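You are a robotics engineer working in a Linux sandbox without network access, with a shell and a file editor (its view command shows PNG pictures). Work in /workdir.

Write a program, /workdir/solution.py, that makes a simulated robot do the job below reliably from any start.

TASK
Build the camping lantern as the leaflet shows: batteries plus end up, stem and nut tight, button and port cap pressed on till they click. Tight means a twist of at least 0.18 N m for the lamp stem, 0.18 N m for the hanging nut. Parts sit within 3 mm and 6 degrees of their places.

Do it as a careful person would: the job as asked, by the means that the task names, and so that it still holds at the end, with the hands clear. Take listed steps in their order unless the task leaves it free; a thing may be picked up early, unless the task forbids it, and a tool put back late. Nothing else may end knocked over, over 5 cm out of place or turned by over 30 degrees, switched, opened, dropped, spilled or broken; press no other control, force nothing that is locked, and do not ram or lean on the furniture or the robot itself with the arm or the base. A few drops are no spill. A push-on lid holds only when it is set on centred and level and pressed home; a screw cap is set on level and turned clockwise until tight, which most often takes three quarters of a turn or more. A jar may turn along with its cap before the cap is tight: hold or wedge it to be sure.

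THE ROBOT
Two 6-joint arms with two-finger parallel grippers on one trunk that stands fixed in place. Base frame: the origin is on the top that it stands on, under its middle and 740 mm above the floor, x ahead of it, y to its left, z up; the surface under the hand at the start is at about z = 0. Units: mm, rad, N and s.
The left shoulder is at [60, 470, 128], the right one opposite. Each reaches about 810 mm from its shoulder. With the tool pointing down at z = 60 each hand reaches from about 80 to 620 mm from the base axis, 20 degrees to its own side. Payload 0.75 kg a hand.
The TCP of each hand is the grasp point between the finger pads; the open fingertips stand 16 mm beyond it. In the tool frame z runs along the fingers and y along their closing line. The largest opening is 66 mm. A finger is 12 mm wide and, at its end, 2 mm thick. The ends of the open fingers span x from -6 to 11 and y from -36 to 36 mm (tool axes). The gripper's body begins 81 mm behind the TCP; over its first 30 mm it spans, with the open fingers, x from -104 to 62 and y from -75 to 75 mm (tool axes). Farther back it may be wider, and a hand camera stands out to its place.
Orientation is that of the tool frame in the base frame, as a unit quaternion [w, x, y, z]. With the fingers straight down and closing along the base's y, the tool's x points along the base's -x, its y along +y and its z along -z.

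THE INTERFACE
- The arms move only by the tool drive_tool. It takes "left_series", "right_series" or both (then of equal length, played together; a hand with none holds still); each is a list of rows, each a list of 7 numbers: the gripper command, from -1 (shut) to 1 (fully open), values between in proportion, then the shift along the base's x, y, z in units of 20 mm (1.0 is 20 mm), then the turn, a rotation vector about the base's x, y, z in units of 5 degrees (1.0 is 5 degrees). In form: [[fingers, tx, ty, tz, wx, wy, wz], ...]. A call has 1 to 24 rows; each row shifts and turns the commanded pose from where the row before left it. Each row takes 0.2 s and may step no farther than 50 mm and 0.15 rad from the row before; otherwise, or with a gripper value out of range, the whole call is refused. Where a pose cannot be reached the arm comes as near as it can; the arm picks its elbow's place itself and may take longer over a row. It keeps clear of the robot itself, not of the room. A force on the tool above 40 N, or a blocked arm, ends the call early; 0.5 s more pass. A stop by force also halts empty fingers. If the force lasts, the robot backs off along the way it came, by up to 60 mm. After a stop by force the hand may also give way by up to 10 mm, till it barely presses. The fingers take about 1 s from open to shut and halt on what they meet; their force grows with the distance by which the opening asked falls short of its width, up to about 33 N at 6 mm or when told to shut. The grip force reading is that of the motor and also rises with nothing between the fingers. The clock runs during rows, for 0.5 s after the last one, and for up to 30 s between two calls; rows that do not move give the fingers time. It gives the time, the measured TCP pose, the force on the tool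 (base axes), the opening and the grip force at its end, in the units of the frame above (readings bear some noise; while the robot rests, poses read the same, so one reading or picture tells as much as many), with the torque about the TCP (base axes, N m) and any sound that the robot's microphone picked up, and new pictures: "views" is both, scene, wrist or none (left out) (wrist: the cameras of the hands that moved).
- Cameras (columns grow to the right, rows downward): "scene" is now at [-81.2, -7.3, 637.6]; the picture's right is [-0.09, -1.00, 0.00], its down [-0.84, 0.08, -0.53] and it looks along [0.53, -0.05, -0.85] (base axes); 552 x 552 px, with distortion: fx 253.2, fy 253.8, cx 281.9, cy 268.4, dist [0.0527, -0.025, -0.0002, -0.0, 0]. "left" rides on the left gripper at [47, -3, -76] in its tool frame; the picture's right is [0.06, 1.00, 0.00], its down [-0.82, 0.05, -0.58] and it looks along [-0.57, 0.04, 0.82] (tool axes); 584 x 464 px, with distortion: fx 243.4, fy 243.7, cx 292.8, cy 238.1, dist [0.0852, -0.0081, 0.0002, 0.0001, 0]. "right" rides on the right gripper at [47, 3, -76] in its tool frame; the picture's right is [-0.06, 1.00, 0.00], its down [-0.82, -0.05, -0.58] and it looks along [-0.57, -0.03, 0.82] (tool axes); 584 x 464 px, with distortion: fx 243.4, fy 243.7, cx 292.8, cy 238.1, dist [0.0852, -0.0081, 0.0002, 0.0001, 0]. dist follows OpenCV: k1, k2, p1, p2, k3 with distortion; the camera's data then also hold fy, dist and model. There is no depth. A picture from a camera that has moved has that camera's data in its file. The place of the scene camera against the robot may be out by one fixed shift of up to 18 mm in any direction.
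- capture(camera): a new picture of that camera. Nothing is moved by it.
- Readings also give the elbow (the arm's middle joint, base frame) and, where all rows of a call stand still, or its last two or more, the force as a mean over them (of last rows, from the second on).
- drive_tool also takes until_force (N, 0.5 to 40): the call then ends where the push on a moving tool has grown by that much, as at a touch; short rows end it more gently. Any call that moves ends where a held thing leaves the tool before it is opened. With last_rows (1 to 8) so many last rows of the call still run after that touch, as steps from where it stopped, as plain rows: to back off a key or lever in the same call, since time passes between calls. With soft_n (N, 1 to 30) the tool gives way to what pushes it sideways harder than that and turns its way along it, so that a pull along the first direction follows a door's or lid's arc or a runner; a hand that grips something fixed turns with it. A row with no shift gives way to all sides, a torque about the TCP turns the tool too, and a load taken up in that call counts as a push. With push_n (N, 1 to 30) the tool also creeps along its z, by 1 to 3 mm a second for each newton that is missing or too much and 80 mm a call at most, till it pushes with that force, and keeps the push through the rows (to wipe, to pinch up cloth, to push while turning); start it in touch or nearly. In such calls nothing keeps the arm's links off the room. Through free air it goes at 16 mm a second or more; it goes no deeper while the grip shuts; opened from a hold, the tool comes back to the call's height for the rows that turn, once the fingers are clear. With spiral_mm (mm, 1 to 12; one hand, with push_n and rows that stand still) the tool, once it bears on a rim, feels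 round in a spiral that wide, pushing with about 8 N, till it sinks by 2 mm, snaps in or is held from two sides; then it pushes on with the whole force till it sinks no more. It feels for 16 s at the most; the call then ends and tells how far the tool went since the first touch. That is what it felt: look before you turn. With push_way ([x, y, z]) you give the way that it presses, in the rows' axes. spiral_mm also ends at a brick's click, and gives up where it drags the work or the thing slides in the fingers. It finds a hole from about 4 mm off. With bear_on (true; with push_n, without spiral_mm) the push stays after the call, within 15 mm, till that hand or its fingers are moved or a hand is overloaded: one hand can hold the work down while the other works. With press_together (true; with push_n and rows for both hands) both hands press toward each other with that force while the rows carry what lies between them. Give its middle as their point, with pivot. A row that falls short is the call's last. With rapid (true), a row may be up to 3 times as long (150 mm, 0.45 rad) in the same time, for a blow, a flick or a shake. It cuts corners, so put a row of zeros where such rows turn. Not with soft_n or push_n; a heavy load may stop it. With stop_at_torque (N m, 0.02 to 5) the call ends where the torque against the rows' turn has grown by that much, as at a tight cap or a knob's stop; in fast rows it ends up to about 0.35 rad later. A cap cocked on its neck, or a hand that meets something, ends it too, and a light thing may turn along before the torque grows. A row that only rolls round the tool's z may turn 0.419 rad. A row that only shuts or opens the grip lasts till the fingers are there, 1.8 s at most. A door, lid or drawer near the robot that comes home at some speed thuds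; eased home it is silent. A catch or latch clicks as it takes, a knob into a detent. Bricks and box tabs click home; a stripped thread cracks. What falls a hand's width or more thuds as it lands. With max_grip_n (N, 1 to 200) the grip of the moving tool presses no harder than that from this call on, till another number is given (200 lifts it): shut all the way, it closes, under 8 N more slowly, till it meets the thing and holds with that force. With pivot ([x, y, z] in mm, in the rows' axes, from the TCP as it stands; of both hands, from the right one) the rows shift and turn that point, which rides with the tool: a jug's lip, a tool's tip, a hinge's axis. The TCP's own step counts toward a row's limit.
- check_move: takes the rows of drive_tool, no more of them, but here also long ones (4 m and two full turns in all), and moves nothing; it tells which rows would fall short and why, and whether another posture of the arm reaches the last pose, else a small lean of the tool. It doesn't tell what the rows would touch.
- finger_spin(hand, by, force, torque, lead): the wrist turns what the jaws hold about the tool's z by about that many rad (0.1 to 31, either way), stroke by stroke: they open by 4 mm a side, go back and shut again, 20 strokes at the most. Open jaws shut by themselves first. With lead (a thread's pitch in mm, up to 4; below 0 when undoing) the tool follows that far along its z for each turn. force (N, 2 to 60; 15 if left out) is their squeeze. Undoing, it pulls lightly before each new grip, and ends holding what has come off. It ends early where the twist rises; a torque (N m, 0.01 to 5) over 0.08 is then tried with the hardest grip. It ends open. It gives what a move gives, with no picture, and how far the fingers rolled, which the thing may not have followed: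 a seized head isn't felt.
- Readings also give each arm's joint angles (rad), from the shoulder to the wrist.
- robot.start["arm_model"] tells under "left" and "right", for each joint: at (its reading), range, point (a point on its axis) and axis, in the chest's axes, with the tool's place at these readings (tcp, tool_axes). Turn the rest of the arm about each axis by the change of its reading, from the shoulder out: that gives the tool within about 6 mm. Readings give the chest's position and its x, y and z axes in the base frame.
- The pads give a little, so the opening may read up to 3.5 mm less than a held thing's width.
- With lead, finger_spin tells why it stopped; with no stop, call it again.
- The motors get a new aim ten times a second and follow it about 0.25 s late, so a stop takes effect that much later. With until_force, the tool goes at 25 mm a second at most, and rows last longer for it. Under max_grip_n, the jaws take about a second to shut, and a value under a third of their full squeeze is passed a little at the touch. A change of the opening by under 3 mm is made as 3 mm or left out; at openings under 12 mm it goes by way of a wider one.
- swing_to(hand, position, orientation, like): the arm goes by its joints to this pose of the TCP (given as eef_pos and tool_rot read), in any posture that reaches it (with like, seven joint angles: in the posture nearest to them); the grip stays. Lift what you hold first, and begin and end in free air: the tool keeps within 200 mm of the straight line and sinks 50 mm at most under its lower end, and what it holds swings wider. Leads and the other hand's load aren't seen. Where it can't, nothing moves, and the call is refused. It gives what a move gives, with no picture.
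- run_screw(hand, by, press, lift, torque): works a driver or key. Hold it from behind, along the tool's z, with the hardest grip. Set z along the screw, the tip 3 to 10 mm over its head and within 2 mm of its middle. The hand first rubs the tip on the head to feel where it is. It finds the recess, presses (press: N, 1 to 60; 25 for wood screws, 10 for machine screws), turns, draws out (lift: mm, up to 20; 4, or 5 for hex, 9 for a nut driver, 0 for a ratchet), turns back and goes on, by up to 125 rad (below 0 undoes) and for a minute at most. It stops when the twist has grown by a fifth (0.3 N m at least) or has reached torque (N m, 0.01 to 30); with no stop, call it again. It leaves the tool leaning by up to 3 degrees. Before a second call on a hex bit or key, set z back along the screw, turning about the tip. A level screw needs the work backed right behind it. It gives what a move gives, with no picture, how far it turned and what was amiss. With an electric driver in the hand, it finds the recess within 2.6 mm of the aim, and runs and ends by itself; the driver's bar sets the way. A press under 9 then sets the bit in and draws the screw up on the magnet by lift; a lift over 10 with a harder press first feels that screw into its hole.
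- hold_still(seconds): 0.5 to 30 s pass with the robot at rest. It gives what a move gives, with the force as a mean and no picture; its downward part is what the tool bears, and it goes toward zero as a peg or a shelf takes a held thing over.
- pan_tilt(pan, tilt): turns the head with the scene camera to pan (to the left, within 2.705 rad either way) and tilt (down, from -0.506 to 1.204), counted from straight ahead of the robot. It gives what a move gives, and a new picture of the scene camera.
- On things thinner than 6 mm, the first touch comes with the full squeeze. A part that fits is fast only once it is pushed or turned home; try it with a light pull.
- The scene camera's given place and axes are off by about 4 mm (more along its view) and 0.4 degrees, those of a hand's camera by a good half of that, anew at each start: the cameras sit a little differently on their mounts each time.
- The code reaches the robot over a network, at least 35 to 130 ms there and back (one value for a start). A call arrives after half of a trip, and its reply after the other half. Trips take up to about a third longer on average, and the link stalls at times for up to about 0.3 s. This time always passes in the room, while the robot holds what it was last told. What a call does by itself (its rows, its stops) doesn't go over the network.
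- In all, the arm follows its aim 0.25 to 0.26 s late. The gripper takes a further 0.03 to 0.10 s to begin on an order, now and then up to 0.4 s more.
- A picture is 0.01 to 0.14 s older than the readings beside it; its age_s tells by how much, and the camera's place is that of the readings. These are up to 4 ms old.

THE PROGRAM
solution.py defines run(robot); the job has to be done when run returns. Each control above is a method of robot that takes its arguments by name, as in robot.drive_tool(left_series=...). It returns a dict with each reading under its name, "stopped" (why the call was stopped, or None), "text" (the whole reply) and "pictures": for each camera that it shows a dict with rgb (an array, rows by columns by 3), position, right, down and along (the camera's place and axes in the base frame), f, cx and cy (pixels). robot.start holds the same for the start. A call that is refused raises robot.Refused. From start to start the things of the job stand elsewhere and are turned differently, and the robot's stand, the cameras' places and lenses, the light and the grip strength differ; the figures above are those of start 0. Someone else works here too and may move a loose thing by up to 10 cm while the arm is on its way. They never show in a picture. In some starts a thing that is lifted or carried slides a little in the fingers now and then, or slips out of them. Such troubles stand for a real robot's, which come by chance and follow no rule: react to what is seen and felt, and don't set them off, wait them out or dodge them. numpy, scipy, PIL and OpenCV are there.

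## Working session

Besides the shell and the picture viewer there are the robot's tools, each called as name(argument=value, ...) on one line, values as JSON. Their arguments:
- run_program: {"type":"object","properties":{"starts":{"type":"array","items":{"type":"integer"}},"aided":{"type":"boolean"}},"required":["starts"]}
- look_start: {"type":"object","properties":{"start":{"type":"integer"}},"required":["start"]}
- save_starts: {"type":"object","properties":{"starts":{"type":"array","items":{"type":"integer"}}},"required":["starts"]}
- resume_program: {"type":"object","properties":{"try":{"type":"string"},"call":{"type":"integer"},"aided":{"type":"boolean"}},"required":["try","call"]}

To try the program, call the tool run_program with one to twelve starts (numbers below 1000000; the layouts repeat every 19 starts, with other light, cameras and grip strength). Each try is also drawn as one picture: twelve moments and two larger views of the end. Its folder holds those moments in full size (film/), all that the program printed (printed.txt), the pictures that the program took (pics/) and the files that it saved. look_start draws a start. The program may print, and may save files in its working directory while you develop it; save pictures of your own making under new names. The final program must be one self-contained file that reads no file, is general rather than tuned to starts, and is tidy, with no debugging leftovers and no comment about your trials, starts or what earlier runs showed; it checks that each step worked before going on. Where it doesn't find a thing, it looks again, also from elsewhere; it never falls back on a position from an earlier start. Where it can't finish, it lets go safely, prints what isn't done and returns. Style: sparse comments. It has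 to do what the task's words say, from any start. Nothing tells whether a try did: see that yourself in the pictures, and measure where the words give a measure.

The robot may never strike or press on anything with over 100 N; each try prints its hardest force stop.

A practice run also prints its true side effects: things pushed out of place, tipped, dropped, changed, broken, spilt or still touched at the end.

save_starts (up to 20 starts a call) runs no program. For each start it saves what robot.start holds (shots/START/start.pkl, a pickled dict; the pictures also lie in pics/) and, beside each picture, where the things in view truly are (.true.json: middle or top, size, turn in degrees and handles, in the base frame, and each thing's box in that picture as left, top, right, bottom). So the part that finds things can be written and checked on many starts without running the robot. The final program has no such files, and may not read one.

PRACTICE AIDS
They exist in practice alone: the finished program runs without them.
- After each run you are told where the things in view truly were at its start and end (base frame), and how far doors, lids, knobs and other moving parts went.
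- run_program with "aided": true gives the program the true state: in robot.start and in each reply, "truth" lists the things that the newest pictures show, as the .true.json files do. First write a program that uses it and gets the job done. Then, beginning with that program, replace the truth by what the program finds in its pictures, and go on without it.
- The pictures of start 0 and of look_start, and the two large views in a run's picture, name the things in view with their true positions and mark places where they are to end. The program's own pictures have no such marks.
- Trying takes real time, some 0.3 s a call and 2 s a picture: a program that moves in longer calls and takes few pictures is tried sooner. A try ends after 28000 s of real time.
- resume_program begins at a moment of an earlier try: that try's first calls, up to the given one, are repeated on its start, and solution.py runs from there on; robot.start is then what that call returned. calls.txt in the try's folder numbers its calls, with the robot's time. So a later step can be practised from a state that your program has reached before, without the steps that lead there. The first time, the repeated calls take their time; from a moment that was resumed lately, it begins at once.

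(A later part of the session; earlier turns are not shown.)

```bash
cd /workdir; cat src/e_arm.py src/f_job.py
```

```text
# ---------------------------------------------------------------- arms

SLACK = np.array([0.15, 0.25, 0.25, 0.25, 0.3, 0.25]) * DEG
SAG = np.array([0, 0.8, 0.8, 1, 1, 0]) * DEG
FINGER_EDGES = [((-4.08, 0.8, 8.24), (-23.22, 6.12, -44.62)), ((7.6, 0.07, 15.94), (2.22, -0.02, 15.76)),
                ((16.87, 20.51, -25.96), (9.66, 4.68, 10.17))]
FINGER_HULL = np.array([(-4, 0.8, 8), (2, 0, 16), (7.6, 0, 16), (9.7, 4.7, 10), (-32, 8, -68), (-32, 40, -68),
                        (22, 31, -50), (22, 8, -58)])
MIRROR = np.array([1, -1, 1])
FINGER_BOXES = np.array([(-5, 10, 0, 6, 6, 16), (-10, 14, 1, 13, -8, 6), (-17, 18, 2, 21, -27, -8),
                         (-27, 23, 4, 32, -81, -27)], float).reshape(-1, 3, 2)
HAND_BOXES = np.array([(-22, 18, -76, 76, -108, -81), (-45, 15, -22, 22, -140, -85), (-130, -45, -25, 25, -140, -96),
                       (15, 62, -14, 14, -102, -72), (-42, 42, -42, 42, -235, -140)], float).reshape(-1, 3, 2)
FIXTURES = [hoops((52, 0), (52, 20), (52, 40)), np.vstack([hoops((34, z)) - X * z / 3 for z in range(0, 400, 20)])] + [
    hoops(*circles) + (x, y, 0) for y in (-470, 470)
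    for x, *circles in ((60, (110, 0), (110, 15)), (60, (75, 40), (75, 70), (75, 100)), (-80, (65, 0), (65, 75)))]
PLAY = np.array([0.11, 0.21, 0.13, 0.1, 0.17, 0.1]) * DEG
STILL = np.array([0.05, 0.15, 0.1, 0.15, 0.15, 0.4]) * DEG
FINE = np.array([0.4, 0.4, 0.7, 0.4 * DEG, 0.4 * DEG, 0.8 * DEG])
ROW = np.repeat([20, 5 * DEG], 3)
REST = np.zeros(6)
PAD = np.array([2.5, 0, 8])  # the middle of a grip in the tool frame
TIP = np.array([8.5, 0, 16])


def hand_boxes(width):
    finger = FINGER_BOXES + Y[:, None] * width / 2
    return np.vstack([finger, np.sort(finger * MIRROR[:, None]), HAND_BOXES])


HAND_CLOUD = box_cloud(hand_boxes(60))
LINK_CLOUD = corners((-24, 24) * 3)


class Limb(Node):
    """Where an arm's tool truly is: the read joint angles plus lasting and passing errors."""

    def __init__(self, state, name, start):
        self.state, self.name, self.q = state, name, None
        self.shoulder = np.array([60, 470 if name == 'left' else -470, 128.0])
        self.offset, self.sag, self.slack = state.add(np.full(6, 2 * DEG)), state.add(SAG), state.add(SLACK)
        self.read(start)
        lens = inv(self.reading) @ camera_frame(start['pictures'][name])
        self.camera = Camera(state, self, lens, np.array([2.5, 2.5, 2.5, 0.3 * DEG, 0.3 * DEG, 0.3 * DEG]))

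    def read(self, reply):
        w, x, y, z = reply[self.name + '_tool_rot']
        self.reading = frame(reply[self.name + '_eef_pos'], Rotation.from_quat([x, y, z, w]).as_matrix())
        q = inverse(self.shoulder, self.reading, strict=False)
        if self.q is not None:
            self.state.fade(self.slack, SLACK, np.exp(-norm(q - self.q) / 2))
        self.q, self.width = q, reply[self.name + '_width']
        tool, axes, points = forward(self.shoulder, q)
        self.lever = np.cross(carry(tool, -100 * Z) - points, axes)[:, 2] / 300

    @property
    def error(self):
        return self.state.x[self.offset] + self.state.x[self.sag] * self.lever + self.state.x[self.slack]

    def pose(self):
        return forward(self.shoulder, self.q + self.error)[0]

    def gain(self):
        _, axes, points = forward(self.shoulder, self.q + self.error)
        G = np.zeros((6, len(self.state.x)))
        G[:, self.offset] = G[:, self.slack] = np.hstack([np.cross(points, axes), axes]).T
        G[:, self.sag] = G[:, self.offset] * self.lever
        return G

    def cloud(self, q):
        """Points all over the arm at true joint angles q."""
        tool, _, joints = forward(self.shoulder, q)
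        links = [p + LINK_CLOUD for a, b in (joints[1:3], joints[2:4]) for p in np.linspace(a, b, 10)]
        return np.vstack(links + [carry(tool, HAND_CLOUD)])

    def pieces(self):
        """Point sets whose hulls make up the arm."""
        tool, _, joints = forward(self.shoulder, self.q + self.error)
        ball = corners((-28, 28) * 3)
        links = [np.vstack([a + (b - a) * f + ball for f in (t, t + 0.25)])
                 for a, b in (joints[1:3], joints[2:4]) for t in (0, 0.25, 0.5, 0.75)]
        finger = FINGER_HULL + Y * self.width / 2
        return [carry(tool, p) for p in (finger, finger * MIRROR, *map(corners, HAND_BOXES))] + links

    def mask(self, view):
        for points in self.pieces()[:2 if view.camera is self.camera else None]:
            view.cover(points, 2)

    def fit_fingers(self, view):
        """Find how the camera sits on the hand from the edges of the open fingers."""
        p, t = (np.vstack(v)[::2] for v in zip(*[segment(a, b) for a, b in FINGER_EDGES]))
        p = p + Y * self.width / 2
        points = carry(self.pose(), np.vstack([p, p * MIRROR]))
        tangents = np.vstack([t, -t * MIRROR]) @ self.pose()[:3, :3].T
        state, start = self.state, self.state.x.copy()
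        G = self.gain() - self.camera.gain()
        S = G @ state.P @ G.T
        for reach in (20, 16, 12, 9, 6, 4, 3, 3):
            uv, normals = view.trace(points, tangents)
            target, weight = view.edges(uv, -normals, reach, from_dark=True)
            miss, J = ((target - uv) * normals).sum(1), view.motion(points, normals)
            Jw = J.T * weight * view.shows(points) / (1 + (miss / (0.25 * reach)) ** 2)
            blend = inv(np.eye(6) + Jw @ J @ S)
            state.x = start + state.P @ G.T @ blend @ Jw @ (miss + J @ G @ (state.x - start))
        good = np.mean((weight * (abs(miss) < 1))[view.shows(points)]) > 0.6
        if good:
            state.P = state.P - state.P @ G.T @ blend @ Jw @ J @ G @ state.P
        else:
            state.x = start
        return good


def between(A, B, f):
    return frame(A[:3, 3] + f * (B[:3, 3] - A[:3, 3]), rot(f * rotvec(B[:3, :3] @ A[:3, :3].T)) @ A[:3, :3])


def apart(A, B):
    return norm(B[:3, 3] - A[:3, 3]), norm(rotvec(B[:3, :3] @ A[:3, :3].T))


def tool_at(point, azimuth, pitch=0):
    R = heading(azimuth, pitch)
    return frame(point - R @ PAD, R)


class Arm(Limb):
    """An arm that moves to true poses, round whatever stands in its way."""

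    def __init__(self, job, name):
        super().__init__(job.world.state, name, job.robot.start)
        self.job, self.lag, self.jaws, self.load = job, np.zeros(6), 1.0, None

    def joints(self, T):
        return inverse(self.shoulder, T)

    def outward(self, point):
        return bearing(point - self.shoulder)

    def play(self, q, way):
        """How far friction makes each joint trail its aim when it turns that way."""
        reach = norm((forward(self.shoulder, q)[2][3] - self.shoulder)[:2])
        return np.where(way > 0, PLAY, -PLAY - np.array([0, 0.002 * reach - 0.25, 0.33, 0, 0, 0]) * DEG)

    def send(self, steps, **options):
        return self.job.call('drive_tool', **{self.name + '_series': [[self.jaws, *map(float, s / ROW)] for s in steps]}, **options)

    def drive(self, path, rest=1, **options):
        """Take the joints through these readings, aiming past each by what friction holds back."""
        q, aim, rows = self.q, forward(self.shoulder, self.q + self.lag)[0], []
        start, moving = self.q, np.ptp([q, *path], axis=0) > STILL
        for goal in path:
            self.lag = np.where(moving, self.play(goal, goal - q), self.lag)
            q, last, aim = goal, aim, forward(self.shoulder, goal + self.lag)[0]
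            distance, angle = apart(last, aim)
            n = int(max(distance / 48, angle / 0.145)) + 1
            rows += [np.r_[(aim - last)[:3, 3], rotvec(aim[:3, :3] @ last[:3, :3].T)] / n] * n
        rows += [REST] * rest
        for i in range(0, len(rows), 24):
            reply = self.send(rows[i:i + 24], **options)
            if 'out of reach' in reply['text']:
                self.lag = np.zeros(6)
                raise Trouble(f'the {self.name} arm fell short')
            if reply['stopped']:
                break
        stuck = np.clip(self.lag + q - self.q, self.play(q, -PLAY), PLAY)
        self.lag = np.where(abs(self.q - start) > 0.08 * DEG, self.lag, stuck)
        if reply['stopped'] and 'push_n' not in options:
            self.lag = np.zeros(6)
            raise Trouble(f"the {self.name} arm {reply['stopped']}")
        return reply

    def line(self, T, step=20, **options):
        """Move straight to a true tool pose."""
        start = self.pose()
        distance, angle = apart(start, T)
        n = int(max(distance, angle * 250) / step) + 3
        return self.drive([inverse(self.shoulder, between(start, T, (i + 1) / n), False) - self.error
                           for i in range(n)], **options)

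    def correct(self, point, shift, R):
        """Shift a point of the tool a little and turn it towards R, if possible without reversing shoulder or elbow."""
        now, axes, joints = forward(self.shoulder, self.q + self.error)
        J = (np.hstack([np.cross(axes, carry(now, point) - joints), axes]) / FINE).T
        wanted, options = np.r_[shift, 0.7 * rotvec(R @ now[:3, :3].T)] / FINE, []
        for free in itertools.product((0, 1), repeat=2):
            A = J * (1, *free, 1, 1, 1)
            step = np.linalg.solve(A.T @ A + np.eye(6) / (1.5 * DEG) ** 2, A.T @ wanted)
            options.append((wanted @ (wanted - A @ step) + 3 * (step * self.lag < 0)[1:3].sum(), step))
        step = min(options, key=lambda option: option[0])[1]
        return self.drive([self.q + step * f for f in (1 / 3, 2 / 3, 1)])

    def settle(self, T, point=PAD, within=0.6):
        """Correct until the given point of the tool is where T puts it."""
        for leeway in np.arange(1, 3, 0.15):
            miss = carry(T, point) - carry(self.pose(), point)
            if norm(miss * (1, 1, 0.5)) < within * leeway and apart(self.pose(), T)[1] < 1.3 * DEG * leeway:
                break
            self.correct(point, 0.7 * miss, T[:3, :3])

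    def feed(self, T, point, step, give=7):
        """Lower a point of the tool to where T puts it, keeping it in line. False if something stops it short."""
        strain, target = 0, carry(T, point)
        while (miss := target - carry(self.pose(), point))[2] < -0.5 and strain <= give:
            if norm(miss[:2]) > 25:
                raise Trouble(f'the {self.name} hand is far off its line')
            down = np.clip(-miss[2], 1.5, 2.5 if strain else step)
            self.correct(point, np.r_[0.65 * miss[:2], -down], T[:3, :3])
            sunk = (target - miss - carry(self.pose(), point))[2]
            strain = 0 if sunk > 0.4 * down and strain < 5 else strain + down - sunk
        if strain > 3:
            self.relax()
        return strain <= give

    def push(self, force, **options):
        """Press down with a force, then ease off."""
        reply = self.drive([], rest=4 if options else 10, push_n=force, push_way=[0, 0, -1], **options)
        if not reply['stopped']:
            self.relax()

    def relax(self):
        """Stop pressing: a move that is ended by force makes the measured pose the commanded one."""
        self.send([np.r_[1.5 * Z, 0, 0, 0]] * 12, until_force=0.5)
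        self.lag = np.zeros(6)

    def shift(self, by):
        self.line(shifted(self.pose(), by))

    def set_jaws(self, width, force=200):
        self.jaws = float(np.clip(width / 33 - 1, -1, 1))
        return self.drive([], rest=4 if force > 8 else 9, max_grip_n=force)

    def obstacles(self, ignore=(), alone=False):
        clouds = [carry(t.pose(), t.shape.cloud) for t in self.job.world.things
                  if t.known and t not in ignore and not (self.load and self.load in (t, t.parent))]
        other = [arm.cloud(arm.q + arm.error) for arm in self.job.arms if arm is not self and not alone]
        return np.vstack(clouds + FIXTURES + other + [self.job.wall()])

    def clearance(self, q, cloud, width, under_way=False):
        """The least gap between the arm at true joint angles q and the cloud or the table."""
        tool, _, joints = forward(self.shoulder, q)
        boxes = hand_boxes(width)
        local = carry(inv(tool), cloud)
        gaps = [box_gap(local[norm(local + 70 * Z, axis=1) < 230], boxes)]
        lowest = np.minimum(boxes[..., 0] * tool[2, :3], boxes[..., 1] * tool[2, :3]).sum(1) + tool[2, 3]
        gaps.append(lowest[0 if under_way else 8:].min() - 5)
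        high = cloud[cloud[:, 2] > 105]
        for a, b in (joints[1:3], joints[2:4]):
            along = np.clip((high - a) @ (b - a) / 300 ** 2, 0, 1)[:, None]
            gaps.append(norm(high - a - along * (b - a), axis=1).min() - 35)
        if under_way and self.load:
            shape, T = self.load.shape, tool @ self.load.relative()
            local = carry(inv(T), cloud)
            x, y, z = local.T
            gaps.append(np.hypot((np.hypot(x, y) - shape.radius).clip(0), np.maximum(-z, z - shape.height).clip(0)).min())
            gaps += [carry(T, shape.cloud)[:, 2].min(), box_gap(local, shape.boxes)]
        return min(gaps)

    def sweep(self, *stops):
        """Joint angles at short steps along straight lines in joint space."""
        path = []
        for a, b in zip(stops, stops[1:]):
            n = int(max(norm((b - a)[:3] * (500, 500, 400)) / 30, abs(b - a).max() / 0.11)) + 1
            path += [a + (b - a) * (i + 1) / n for i in range(n)]
        return path

    def raised(self, q, height):
        """The posture with the tool at this height, drawn in as far as the reach demands."""
        T = forward(self.shoulder, q)[0]
        for inward in range(0, 300, 20):
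            up = self.joints(shifted(T, Z * max(height - T[2, 3], 0) - level(q[0]) * inward))
            if up is not None and up[2] >= min(q[2] - 0.01, 0.75):
                return up
        return q

    def travel(self, T):
        """Move to a pose in free air."""
        start, goal, cloud = self.q + self.error, self.joints(T), self.obstacles()
        if goal is None:
            raise Trouble('a pose is out of reach')

        def gap(q):
            return self.clearance(q, cloud, self.width, True)
        for rise in (20, 40, 60, 80) if gap(start) < 4 else ():
            if gap(start := self.raised(start, self.at[2] + rise)) > 4:
                break
        wanted = min(25, 0.8 * gap(start), 0.8 * gap(goal))
        heights = (0, 120, 170, 220, 270, 320, 370)
        plans = [(self.raised(start, h), self.raised(goal, h)) for h in heights]
        plans += [(a, np.clip((a + b) / 2 + self.job.chance.normal(0, 1, 6) * (0.3, 0.3, 0.3, 0, 0.2, 0.7), JOINT_MIN, JOINT_MAX), b)
                  for _ in range(8) for a, b in plans[1:]]
        best, chosen = 2, None
        for stops in plans:
            path, least = self.sweep(start, *stops, goal), np.inf
            for q in path:
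                least = min(least, gap(q))
                if least <= best:
                    break
            if least > best:
                best, chosen = least, path
            if best >= wanted and chosen:
                break
        if chosen is None:
            raise Trouble('no free way for the ' + self.name + ' arm')
        self.drive([q - self.error for q in self.sweep(self.q + self.error, start)[:-1] + chosen])


# ---------------------------------------------------------------- looking

KINDS = ['leaflet', 'base', 'hood', 'cover', 'rack', 'stem', *['rod'] * 4, 'reflector', 'diffuser', *['battery'] * 4, 'seal',
         'nut', 'button', 'cap', 'globe']
JOSTLE = np.array([1, 1, 0, 0, 0, DEG])
SLIDE = np.array([0.5, 0.1, 1, 0.005, 0.02, 0.01])


class Lookout:
    """The robot with its cameras, and what it knows of the table."""

    def __init__(self, robot):
        self.robot, self.world, self.pan = robot, World(), None
        self.clicks, self.failures, self.chance = 0, 0, np.random.default_rng(0)
        self.arms = [Arm(self, name) for name in ('left', 'right')]
        self.scene = Camera(self.world.state, None, camera_frame(robot.start['pictures']['scene']),
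                            np.array([10, 10, 10, 0.5 * DEG, 0.5 * DEG, 0.5 * DEG]))
        self.things = [self.world.add(kind) for kind in KINDS]
        self.base, self.rack = self.one('base'), self.one('rack')
        for thing, place in zip(self.every('stem') + self.every('rod'), [(0, 0)] + SOCKETS):
            thing.put(self.rack, upright(*place, RACK_BOARD[5]), np.zeros(6))
            thing.found = True

    def every(self, kind):
        return [t for t in self.things if t.kind == kind]

    def one(self, kind):
        return self.every(kind)[0]

    def other(self, arm):
        return self.arms[arm is self.arms[0]]

    def wall(self):
        leaflet = self.one('leaflet')
        T = upright(*leaflet.at, bearing(leaflet.pose()[:3, 0])) if leaflet.known else upright(480, 0)
        return carry(T, grid([215], range(-800, 800, 30), range(0, 450, 30)))

    def call(self, name, **arguments):
        try:
            reply = getattr(self.robot, name)(**arguments)
        except self.robot.Refused as refusal:
            raise Trouble(f'{name} was refused: {refusal}') from None
        self.clicks += 'snap' in str(reply.get('heard'))
        if 'left_eef_pos' in reply:
            for arm in self.arms:
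                arm.read(reply)
        for arm in self.arms:
            if arm.load and arm.width < 0.5 * arm.held_width:
                arm.held_width, arm.lag = 0, np.zeros(6)
                raise Trouble(f'the {arm.load.kind} slipped in the fingers')
        return reply

    def picture(self, arm=None):
        """A new view from an arm's camera or from the scene camera."""
        name = arm.name if arm else 'scene'
        view = View(self.call('capture', camera=name)['pictures'][name], arm.camera if arm else self.scene)
        for a in self.arms:
            a.mask(view)
        if not arm:
            for points in FIXTURES:
                view.cover(points, 3)
        return view

    def turn_head(self, pan):
        if pan != self.pan:
            T = camera_frame(self.call('pan_tilt', pan=pan, tilt=1.05)['pictures']['scene'])
            self.scene.local, self.scene.pivot, self.pan = T, frame(T[:3, 3]), pan
            self.world.state.loosen(self.scene.index, np.array([2, 2, 2, 0.2 * DEG, 0.2 * DEG, 0.2 * DEG]))

    def park(self, arm):
        side = np.sign(arm.shoulder[1])
        T = tool_at(arm.shoulder * (1, 1, 0) + (250, 30 * side, 290), 0.12 * side)
        if apart(arm.pose(), T)[0] > 40:
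            arm.travel(T)

    def look(self, arm=None, first=None):
        """Take a picture and follow every thing in it. Returns the view and, by thing, whether it was seen."""
        view, seen = self.picture(arm), {}
        if arm and arm.load:
            self.world.state.loosen(arm.load.index, SLIDE * (1 + 2 * (arm.load.kind == 'seal')))
        for thing in sorted(self.things, key=lambda t: (t.kind == 'globe', t is not first)):
            if thing.known and not (thing.fitted and thing.shape.belly) and (not arm or norm(thing.middle - arm.camera.at) < 420):
                seen[thing] = self.world.fit(view, thing)
        return view, seen

    def find_rack(self, view, near, within):
        """The rack is told from the rods and stem that it still holds."""
        held = [t for t in self.things if t.parent is self.rack]
        self.rack.shape = rack_shape([tuple(t.local[:2, 3]) for t in held])
        found = self.world.search(view, self.rack, standing('rack'), near, within)
        self.rack.shape = SHAPES['rack']
        for thing in held:
            tilt = 0.015 * (thing.kind == 'rod')
            thing.put(self.rack, thing.local, np.array([1.5, 1.5, 0, tilt, tilt, 0]))
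        return found

    def find(self, view, thing, within=np.inf):
        near = thing.middle
        if thing is self.rack:
            return self.find_rack(view, near, within)
        ways = [lying(thing.kind)] * (thing.kind == 'nut') + [standing(thing.kind)]
        return bool(thing.shape.skin) and any(self.world.search(view, thing, w, near, within) for w in ways)

    def follow(self, arm, thing):
        """Make sure that the hand camera sees the thing where it is thought to be."""
        self.world.state.loosen((thing.parent or thing).index, 2 * JOSTLE * (1, 1, 0, 0, 0, 0.3))
        view, seen = self.look(arm, thing)
        if not seen.get(thing):
            lost = thing.parent if thing.parent and not seen.get(thing.parent) else thing
            was, lost.found = lost.at, False
            if not self.find(view, lost, 170) or norm(lost.at - was) > 12:
                raise Trouble(f'the {thing.kind} is not where it was')

    def glance(self):
        """Check the loose things with the scene camera, and look for those that have gone."""
        for thing in self.things:
            self.world.state.loosen(thing.index, 0.5 * JOSTLE * (not thing.parent))
        view, seen = self.look()
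        for thing in self.things:
            if not thing.found:
                self.find(view, thing)
            elif not thing.parent and seen.get(thing) is False:
                thing.found = False
                self.find(view, thing, 140)
                thing.found = True

    def survey(self):
        """Clear the arms away and look over the table, turning the head for whatever is missing."""
        for arm in sorted(self.arms, key=lambda arm: -arm.at[2]) * 2:
            with contextlib.suppress(Trouble):
                self.park(arm)
        for pan in (0, 0.45, -0.45):
            self.turn_head(pan)
            self.glance()
            if all(thing.known for thing in self.things):
                break

    def wake(self):
        for arm in self.arms:
            arm.fit_fingers(View(self.robot.start['pictures'][arm.name], arm.camera))
            arm.drive(arm.sweep(arm.q, arm.raised(arm.q, 270)))
```

```bash
cd /workdir; cat src/g_skills.py
```

```text
# ---------------------------------------------------------------- handling

GRIPS = {  # height on the thing when it stands and when it lies, width there, squeeze
    'base': (62, 0, 8, 200), 'button': (14, 12, 25, 25), 'cap': (14, 11, 18, 10), 'battery': (43, 41, 26, 200),
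    'cover': (38, 0, 50, 200), 'stem': (60, 55, 25, 200), 'seal': (12.5, 0, 4.5, 200), 'diffuser': (62, 58, 36, 15),
    'globe': (96, 96, 56, 20), 'rod': (145, 140, 6, 200), 'reflector': (19.5, 0, 29, 200), 'hood': (36, 0, 44, 200),
    'nut': (14, 16, 33, 200)}
ASIDE = {'stem': (1.8, 0, 0), 'nut': (1.8, 0, 0), 'seal': (3, 27.8, 0)}


def grip_point(thing):
    return Z * GRIPS[thing.kind][int(thing.lies)]


def grip(kind, point, azimuth, pitch):
    """The tool pose that holds a thing with this point on its axis; the seal is held by its wall."""
    return tool_at(np.maximum(point, (-np.inf, -np.inf, 10)) + heading(azimuth) @ ASIDE.get(kind, (0, 0, 0)), azimuth, pitch)


class Handler(Lookout):
    """Taking things up and setting them down."""

    def effort(self, arm, T, rise, width, cloud):
        """How awkward it is to come down to a tool pose from rise above it. After failures, chance has a say."""
        path = [arm.joints(shifted(T, Z * h)) for h in np.linspace(0, rise, int(rise / 25) + 2)]
        gap = all(q is not None for q in path) and min(arm.clearance(q, cloud, min(width, 66)) for q in path)
        if gap <= 2:
            return np.inf
        elbow, wrist = np.min(path, 0)[[2, 4]]
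        return 20 / min(gap, 25) + 0.3 / min(wrist, 0.8) + 0.5 / (elbow - 0.35) + abs(path[0][5]) / 2.6 \
            + self.failures * self.chance.uniform(0, 0.7)

    def azimuths(self, arm, point):
        return self.base.yaw + (round((arm.outward(point) - self.base.yaw) / (15 * DEG)) + np.arange(-9, 10)) * 15 * DEG

    def taking(self, arm, thing, azimuth, pitch, cloud, T):
        """The effort to grip the thing at T."""
        point = carry(T, grip_point(thing))
        return self.effort(arm, grip(thing.kind, point, azimuth, pitch), self.overhead(thing) + 50,
                           GRIPS[thing.kind][2] + 16, cloud)

    def overhead(self, thing):
        """How far above their grip the fingers are clear of the thing."""
        top = GRIPS[thing.kind][2] / 2 if thing.lies else thing.shape.height - grip_point(thing)[2]
        return top + 10

    def make_way(self, arm, point):
        if norm((self.other(arm).at - point)[:2]) < 250:
            self.park(self.other(arm))

    def pick(self, arm, thing, azimuth, pitch):
        clear, point, yaw = self.overhead(thing), grip_point(thing), thing.yaw

        def above(rise):
            T = grip(thing.kind, carry(thing.pose(), point), azimuth + (thing.yaw - yaw) * thing.lies, pitch)
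            return shifted(T, Z * rise)
        self.make_way(arm, thing.at)
        arm.jaws = 1.0
        arm.travel(above(clear + 50))
        self.follow(arm, thing)
        arm.line(above(clear + 14))
        self.follow(arm, thing)
        arm.jaws = min((GRIPS[thing.kind][2] + 16) / 33 - 1, 1)
        arm.settle(above(clear + 3), within=2)
        arm.line(above(4), rest=3)
        self.look(arm, thing)
        arm.settle(above(0), within=0.7)
        thing.rest, thing.source = upright(0, 0) if thing.parent else thing.pose(), (thing.parent, thing.relative())
        self.close(arm, thing)
        if thing is not self.base:
            arm.shift(Z * 60)
            self.look(arm, thing)

    def close(self, arm, thing):
        width, force = GRIPS[thing.kind][2:]
        arm.set_jaws(0, force)
        if not max(width - 6, 1) < arm.width < width + 3:
            arm.set_jaws(width + 16)
            raise Trouble(f'the {thing.kind} is not in the grip')
        thing.pass_to(arm, np.array([0.3, 2, 0.3, 0.01, 0.01, 0.01]), PAD)
        thing.pin(grip_point(thing), arm, Y, -ASIDE.get(thing.kind, (0, 0))[1], 0.3)
        arm.load, arm.held_width, thing.fitted = thing, arm.width, False

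    def holding(self, arm, foot, azimuth):
        """The tool pose that stands the held thing upright with its foot at the given point."""
        T = inv(arm.load.relative())
        return upright(*foot, azimuth + PI / 2 - bearing(T[:3, 1])) @ T

    def release(self, arm, by=11):
        """Slacken the grip before opening it, so that the thing gets no kick."""
        thing, arm.load = arm.load, None
        thing.put(None, thing.pose(), np.zeros(6))
        arm.set_jaws(0, 1)
        arm.set_jaws(GRIPS[thing.kind][2] + (6 if thing.kind == 'seal' else by), 1)
        arm.drive([], max_grip_n=200)

    def hindering(self, thing, margin, *poses):
        """What lies within margin of the thing at or between these poses; None stands for the robot itself."""
        sides = ConvexHull(np.vstack([carry(T, thing.shape.cloud)[:, :2] for T in poses])).equations
        clouds = {t: carry(t.pose(), t.shape.cloud) for t in self.things if t.known and thing not in (t, t.parent)}
        return [t for t, cloud in {None: np.vstack(FIXTURES), **clouds}.items()
                if ((cloud[:, :2] @ sides[:, :2].T + sides[:, 2]).max(1) < margin).any()]

    def drag(self, arm, T):
        """Slide the held base, which is too heavy to lift, to the pose T."""
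        try:
            for _ in range(3):
                arm.line(shifted(T, Z) @ inv(self.base.relative()), step=8)
        finally:
            arm.relax()
            self.release(arm, 24)
            self.base.put(None, upright(*self.base.at[:2], 0, self.base.yaw), 4 * JOSTLE)
            arm.shift(Z * 80)

    def set_down(self, arm, T):
        """Put the held thing on the table in the pose T."""
        thing = arm.load
        self.make_way(arm, T[:3, 3])
        arm.travel(shifted(T, Z * 60) @ inv(thing.relative()))
        self.look(arm, thing)
        arm.feed(shifted(T, Z * 12) @ inv(thing.relative()), thing.relative()[:3, 3], 20)
        arm.feed(shifted(T, Z * -8) @ inv(thing.relative()), thing.relative()[:3, 3], 3, give=4)
        self.release(arm, 24)
        thing.put(None, T, 4 * JOSTLE * (1, 1, 1, 1, 1, thing.lies), thing.middle)
        arm.shift(Z * (self.overhead(thing) + 30))

    def lay_aside(self, arm):
        """Set the held thing down on the nearest free place."""
        thing, cloud = arm.load, arm.obstacles(alone=True)
        for T in self.places(thing, range(0, 360, 30)):
            if not self.hindering(thing, 20, T) and self.effort(arm, T @ inv(thing.relative()), 60, 66, cloud) < 8:
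                return self.set_down(arm, T)
        raise Trouble(f'no room for the {thing.kind}')

    def move(self, thing, goals):
        """Bring the thing to the first of these poses that an arm can reach."""
        clouds = {arm: arm.obstacles([thing], alone=True) for arm in self.arms}
        for T in itertools.islice(goals, 12):
            turn, ways = rotvec(T[:3, :3] @ thing.pose()[:3, :3].T)[2], []
            for pitch, arm in itertools.product(np.arange(-30, 51, 10) * DEG, self.arms):
                askew = np.radians([0, -20, 20, 180, 160, 200])
                for azimuth in thing.yaw + askew if thing.lies else self.azimuths(arm, thing.at):
                    if (cost := self.taking(arm, thing, azimuth, pitch, clouds[arm], thing.pose())) < np.inf:
                        cost += self.taking(arm, thing, azimuth + turn, pitch, clouds[arm], T)
                        cost += 2 * abs(pitch) + 10 * thing.lies * abs(np.sin(azimuth - thing.yaw))
                        ways += [(cost, arm, azimuth, pitch)] * int(cost < np.inf)
            if ways:
                _, arm, azimuth, pitch = min(ways, key=lambda way: way[0])
                self.pick(arm, thing, azimuth, pitch)
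                (self.drag if thing is self.base else self.set_down)(arm, T)
                return self.survey()
        raise Trouble(f'no way to move the {thing.kind}')

    def places(self, thing, turns=(0,), step=20):
        """Poses of the thing all over the middle of the table, the nearest first."""
        rest = thing.rest if isinstance(thing.parent, Arm) else thing.pose()
        spots = sorted(grid(range(130, 460, step), range(-360, 361, step), [rest[2, 3]]), key=lambda p: norm(p - thing.at))
        return (frame(p, rot(Z * turn * DEG) @ rest[:3, :3]) for p in spots for turn in turns)

    def post(self, arm, point, work, across=None):
        """Put the idle hand, clear of the other's poses of work, where it sees the point square to a direction."""
        across = np.cross(Z, work[0][:3, 1]) if across is None else across
        worker, best, chosen = self.other(arm), np.inf, None
        cloud = np.vstack([arm.obstacles()] + [worker.cloud(inverse(worker.shoulder, T, False)) for T in work]
                          + [carry(T @ worker.load.relative(), worker.load.shape.cloud) for T in work if worker.load])
        for distance, pitch, turn in itertools.product((170, 200, 240), range(70, 0, -10), range(-60, 61, 20)):
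            R = heading(arm.outward(point) + turn * DEG, pitch * DEG)
            T = frame(point - R @ (arm.camera.relative()[:3, 3] + distance * unit(Z - 0.3 * X)), R)
            q = arm.joints(T)
            cost = abs(turn) / 6 + abs(pitch - 45) + distance / 2 + 120 * (1 - abs(R[:, 1] @ across))
            if cost < best and q is not None and q[4] > 0.35 and T[2, 3] > 50 and arm.clearance(q, cloud, 66) > 25:
                best, chosen = cost, T
        if chosen is None:
            return self.park(arm)
        arm.jaws = 1.0
        arm.travel(chosen)

    def calibrate(self, arm):
        """Look at the base from several sides, which shows the errors of the arm's joints."""
        self.survey()
        for turn, height in ((0, 200), (-70, 150), (70, 150)):
            azimuth = arm.outward(self.base.at) + turn * DEG
            for pitch in np.arange(0, 60, 10) * DEG:
                T = tool_at(self.base.at + Z * height - 40 * level(azimuth), azimuth, pitch)
                if self.effort(arm, T, 0, 66, arm.obstacles()) < 3:
                    arm.travel(T)
                    self.follow(arm, self.base)
                    break
```

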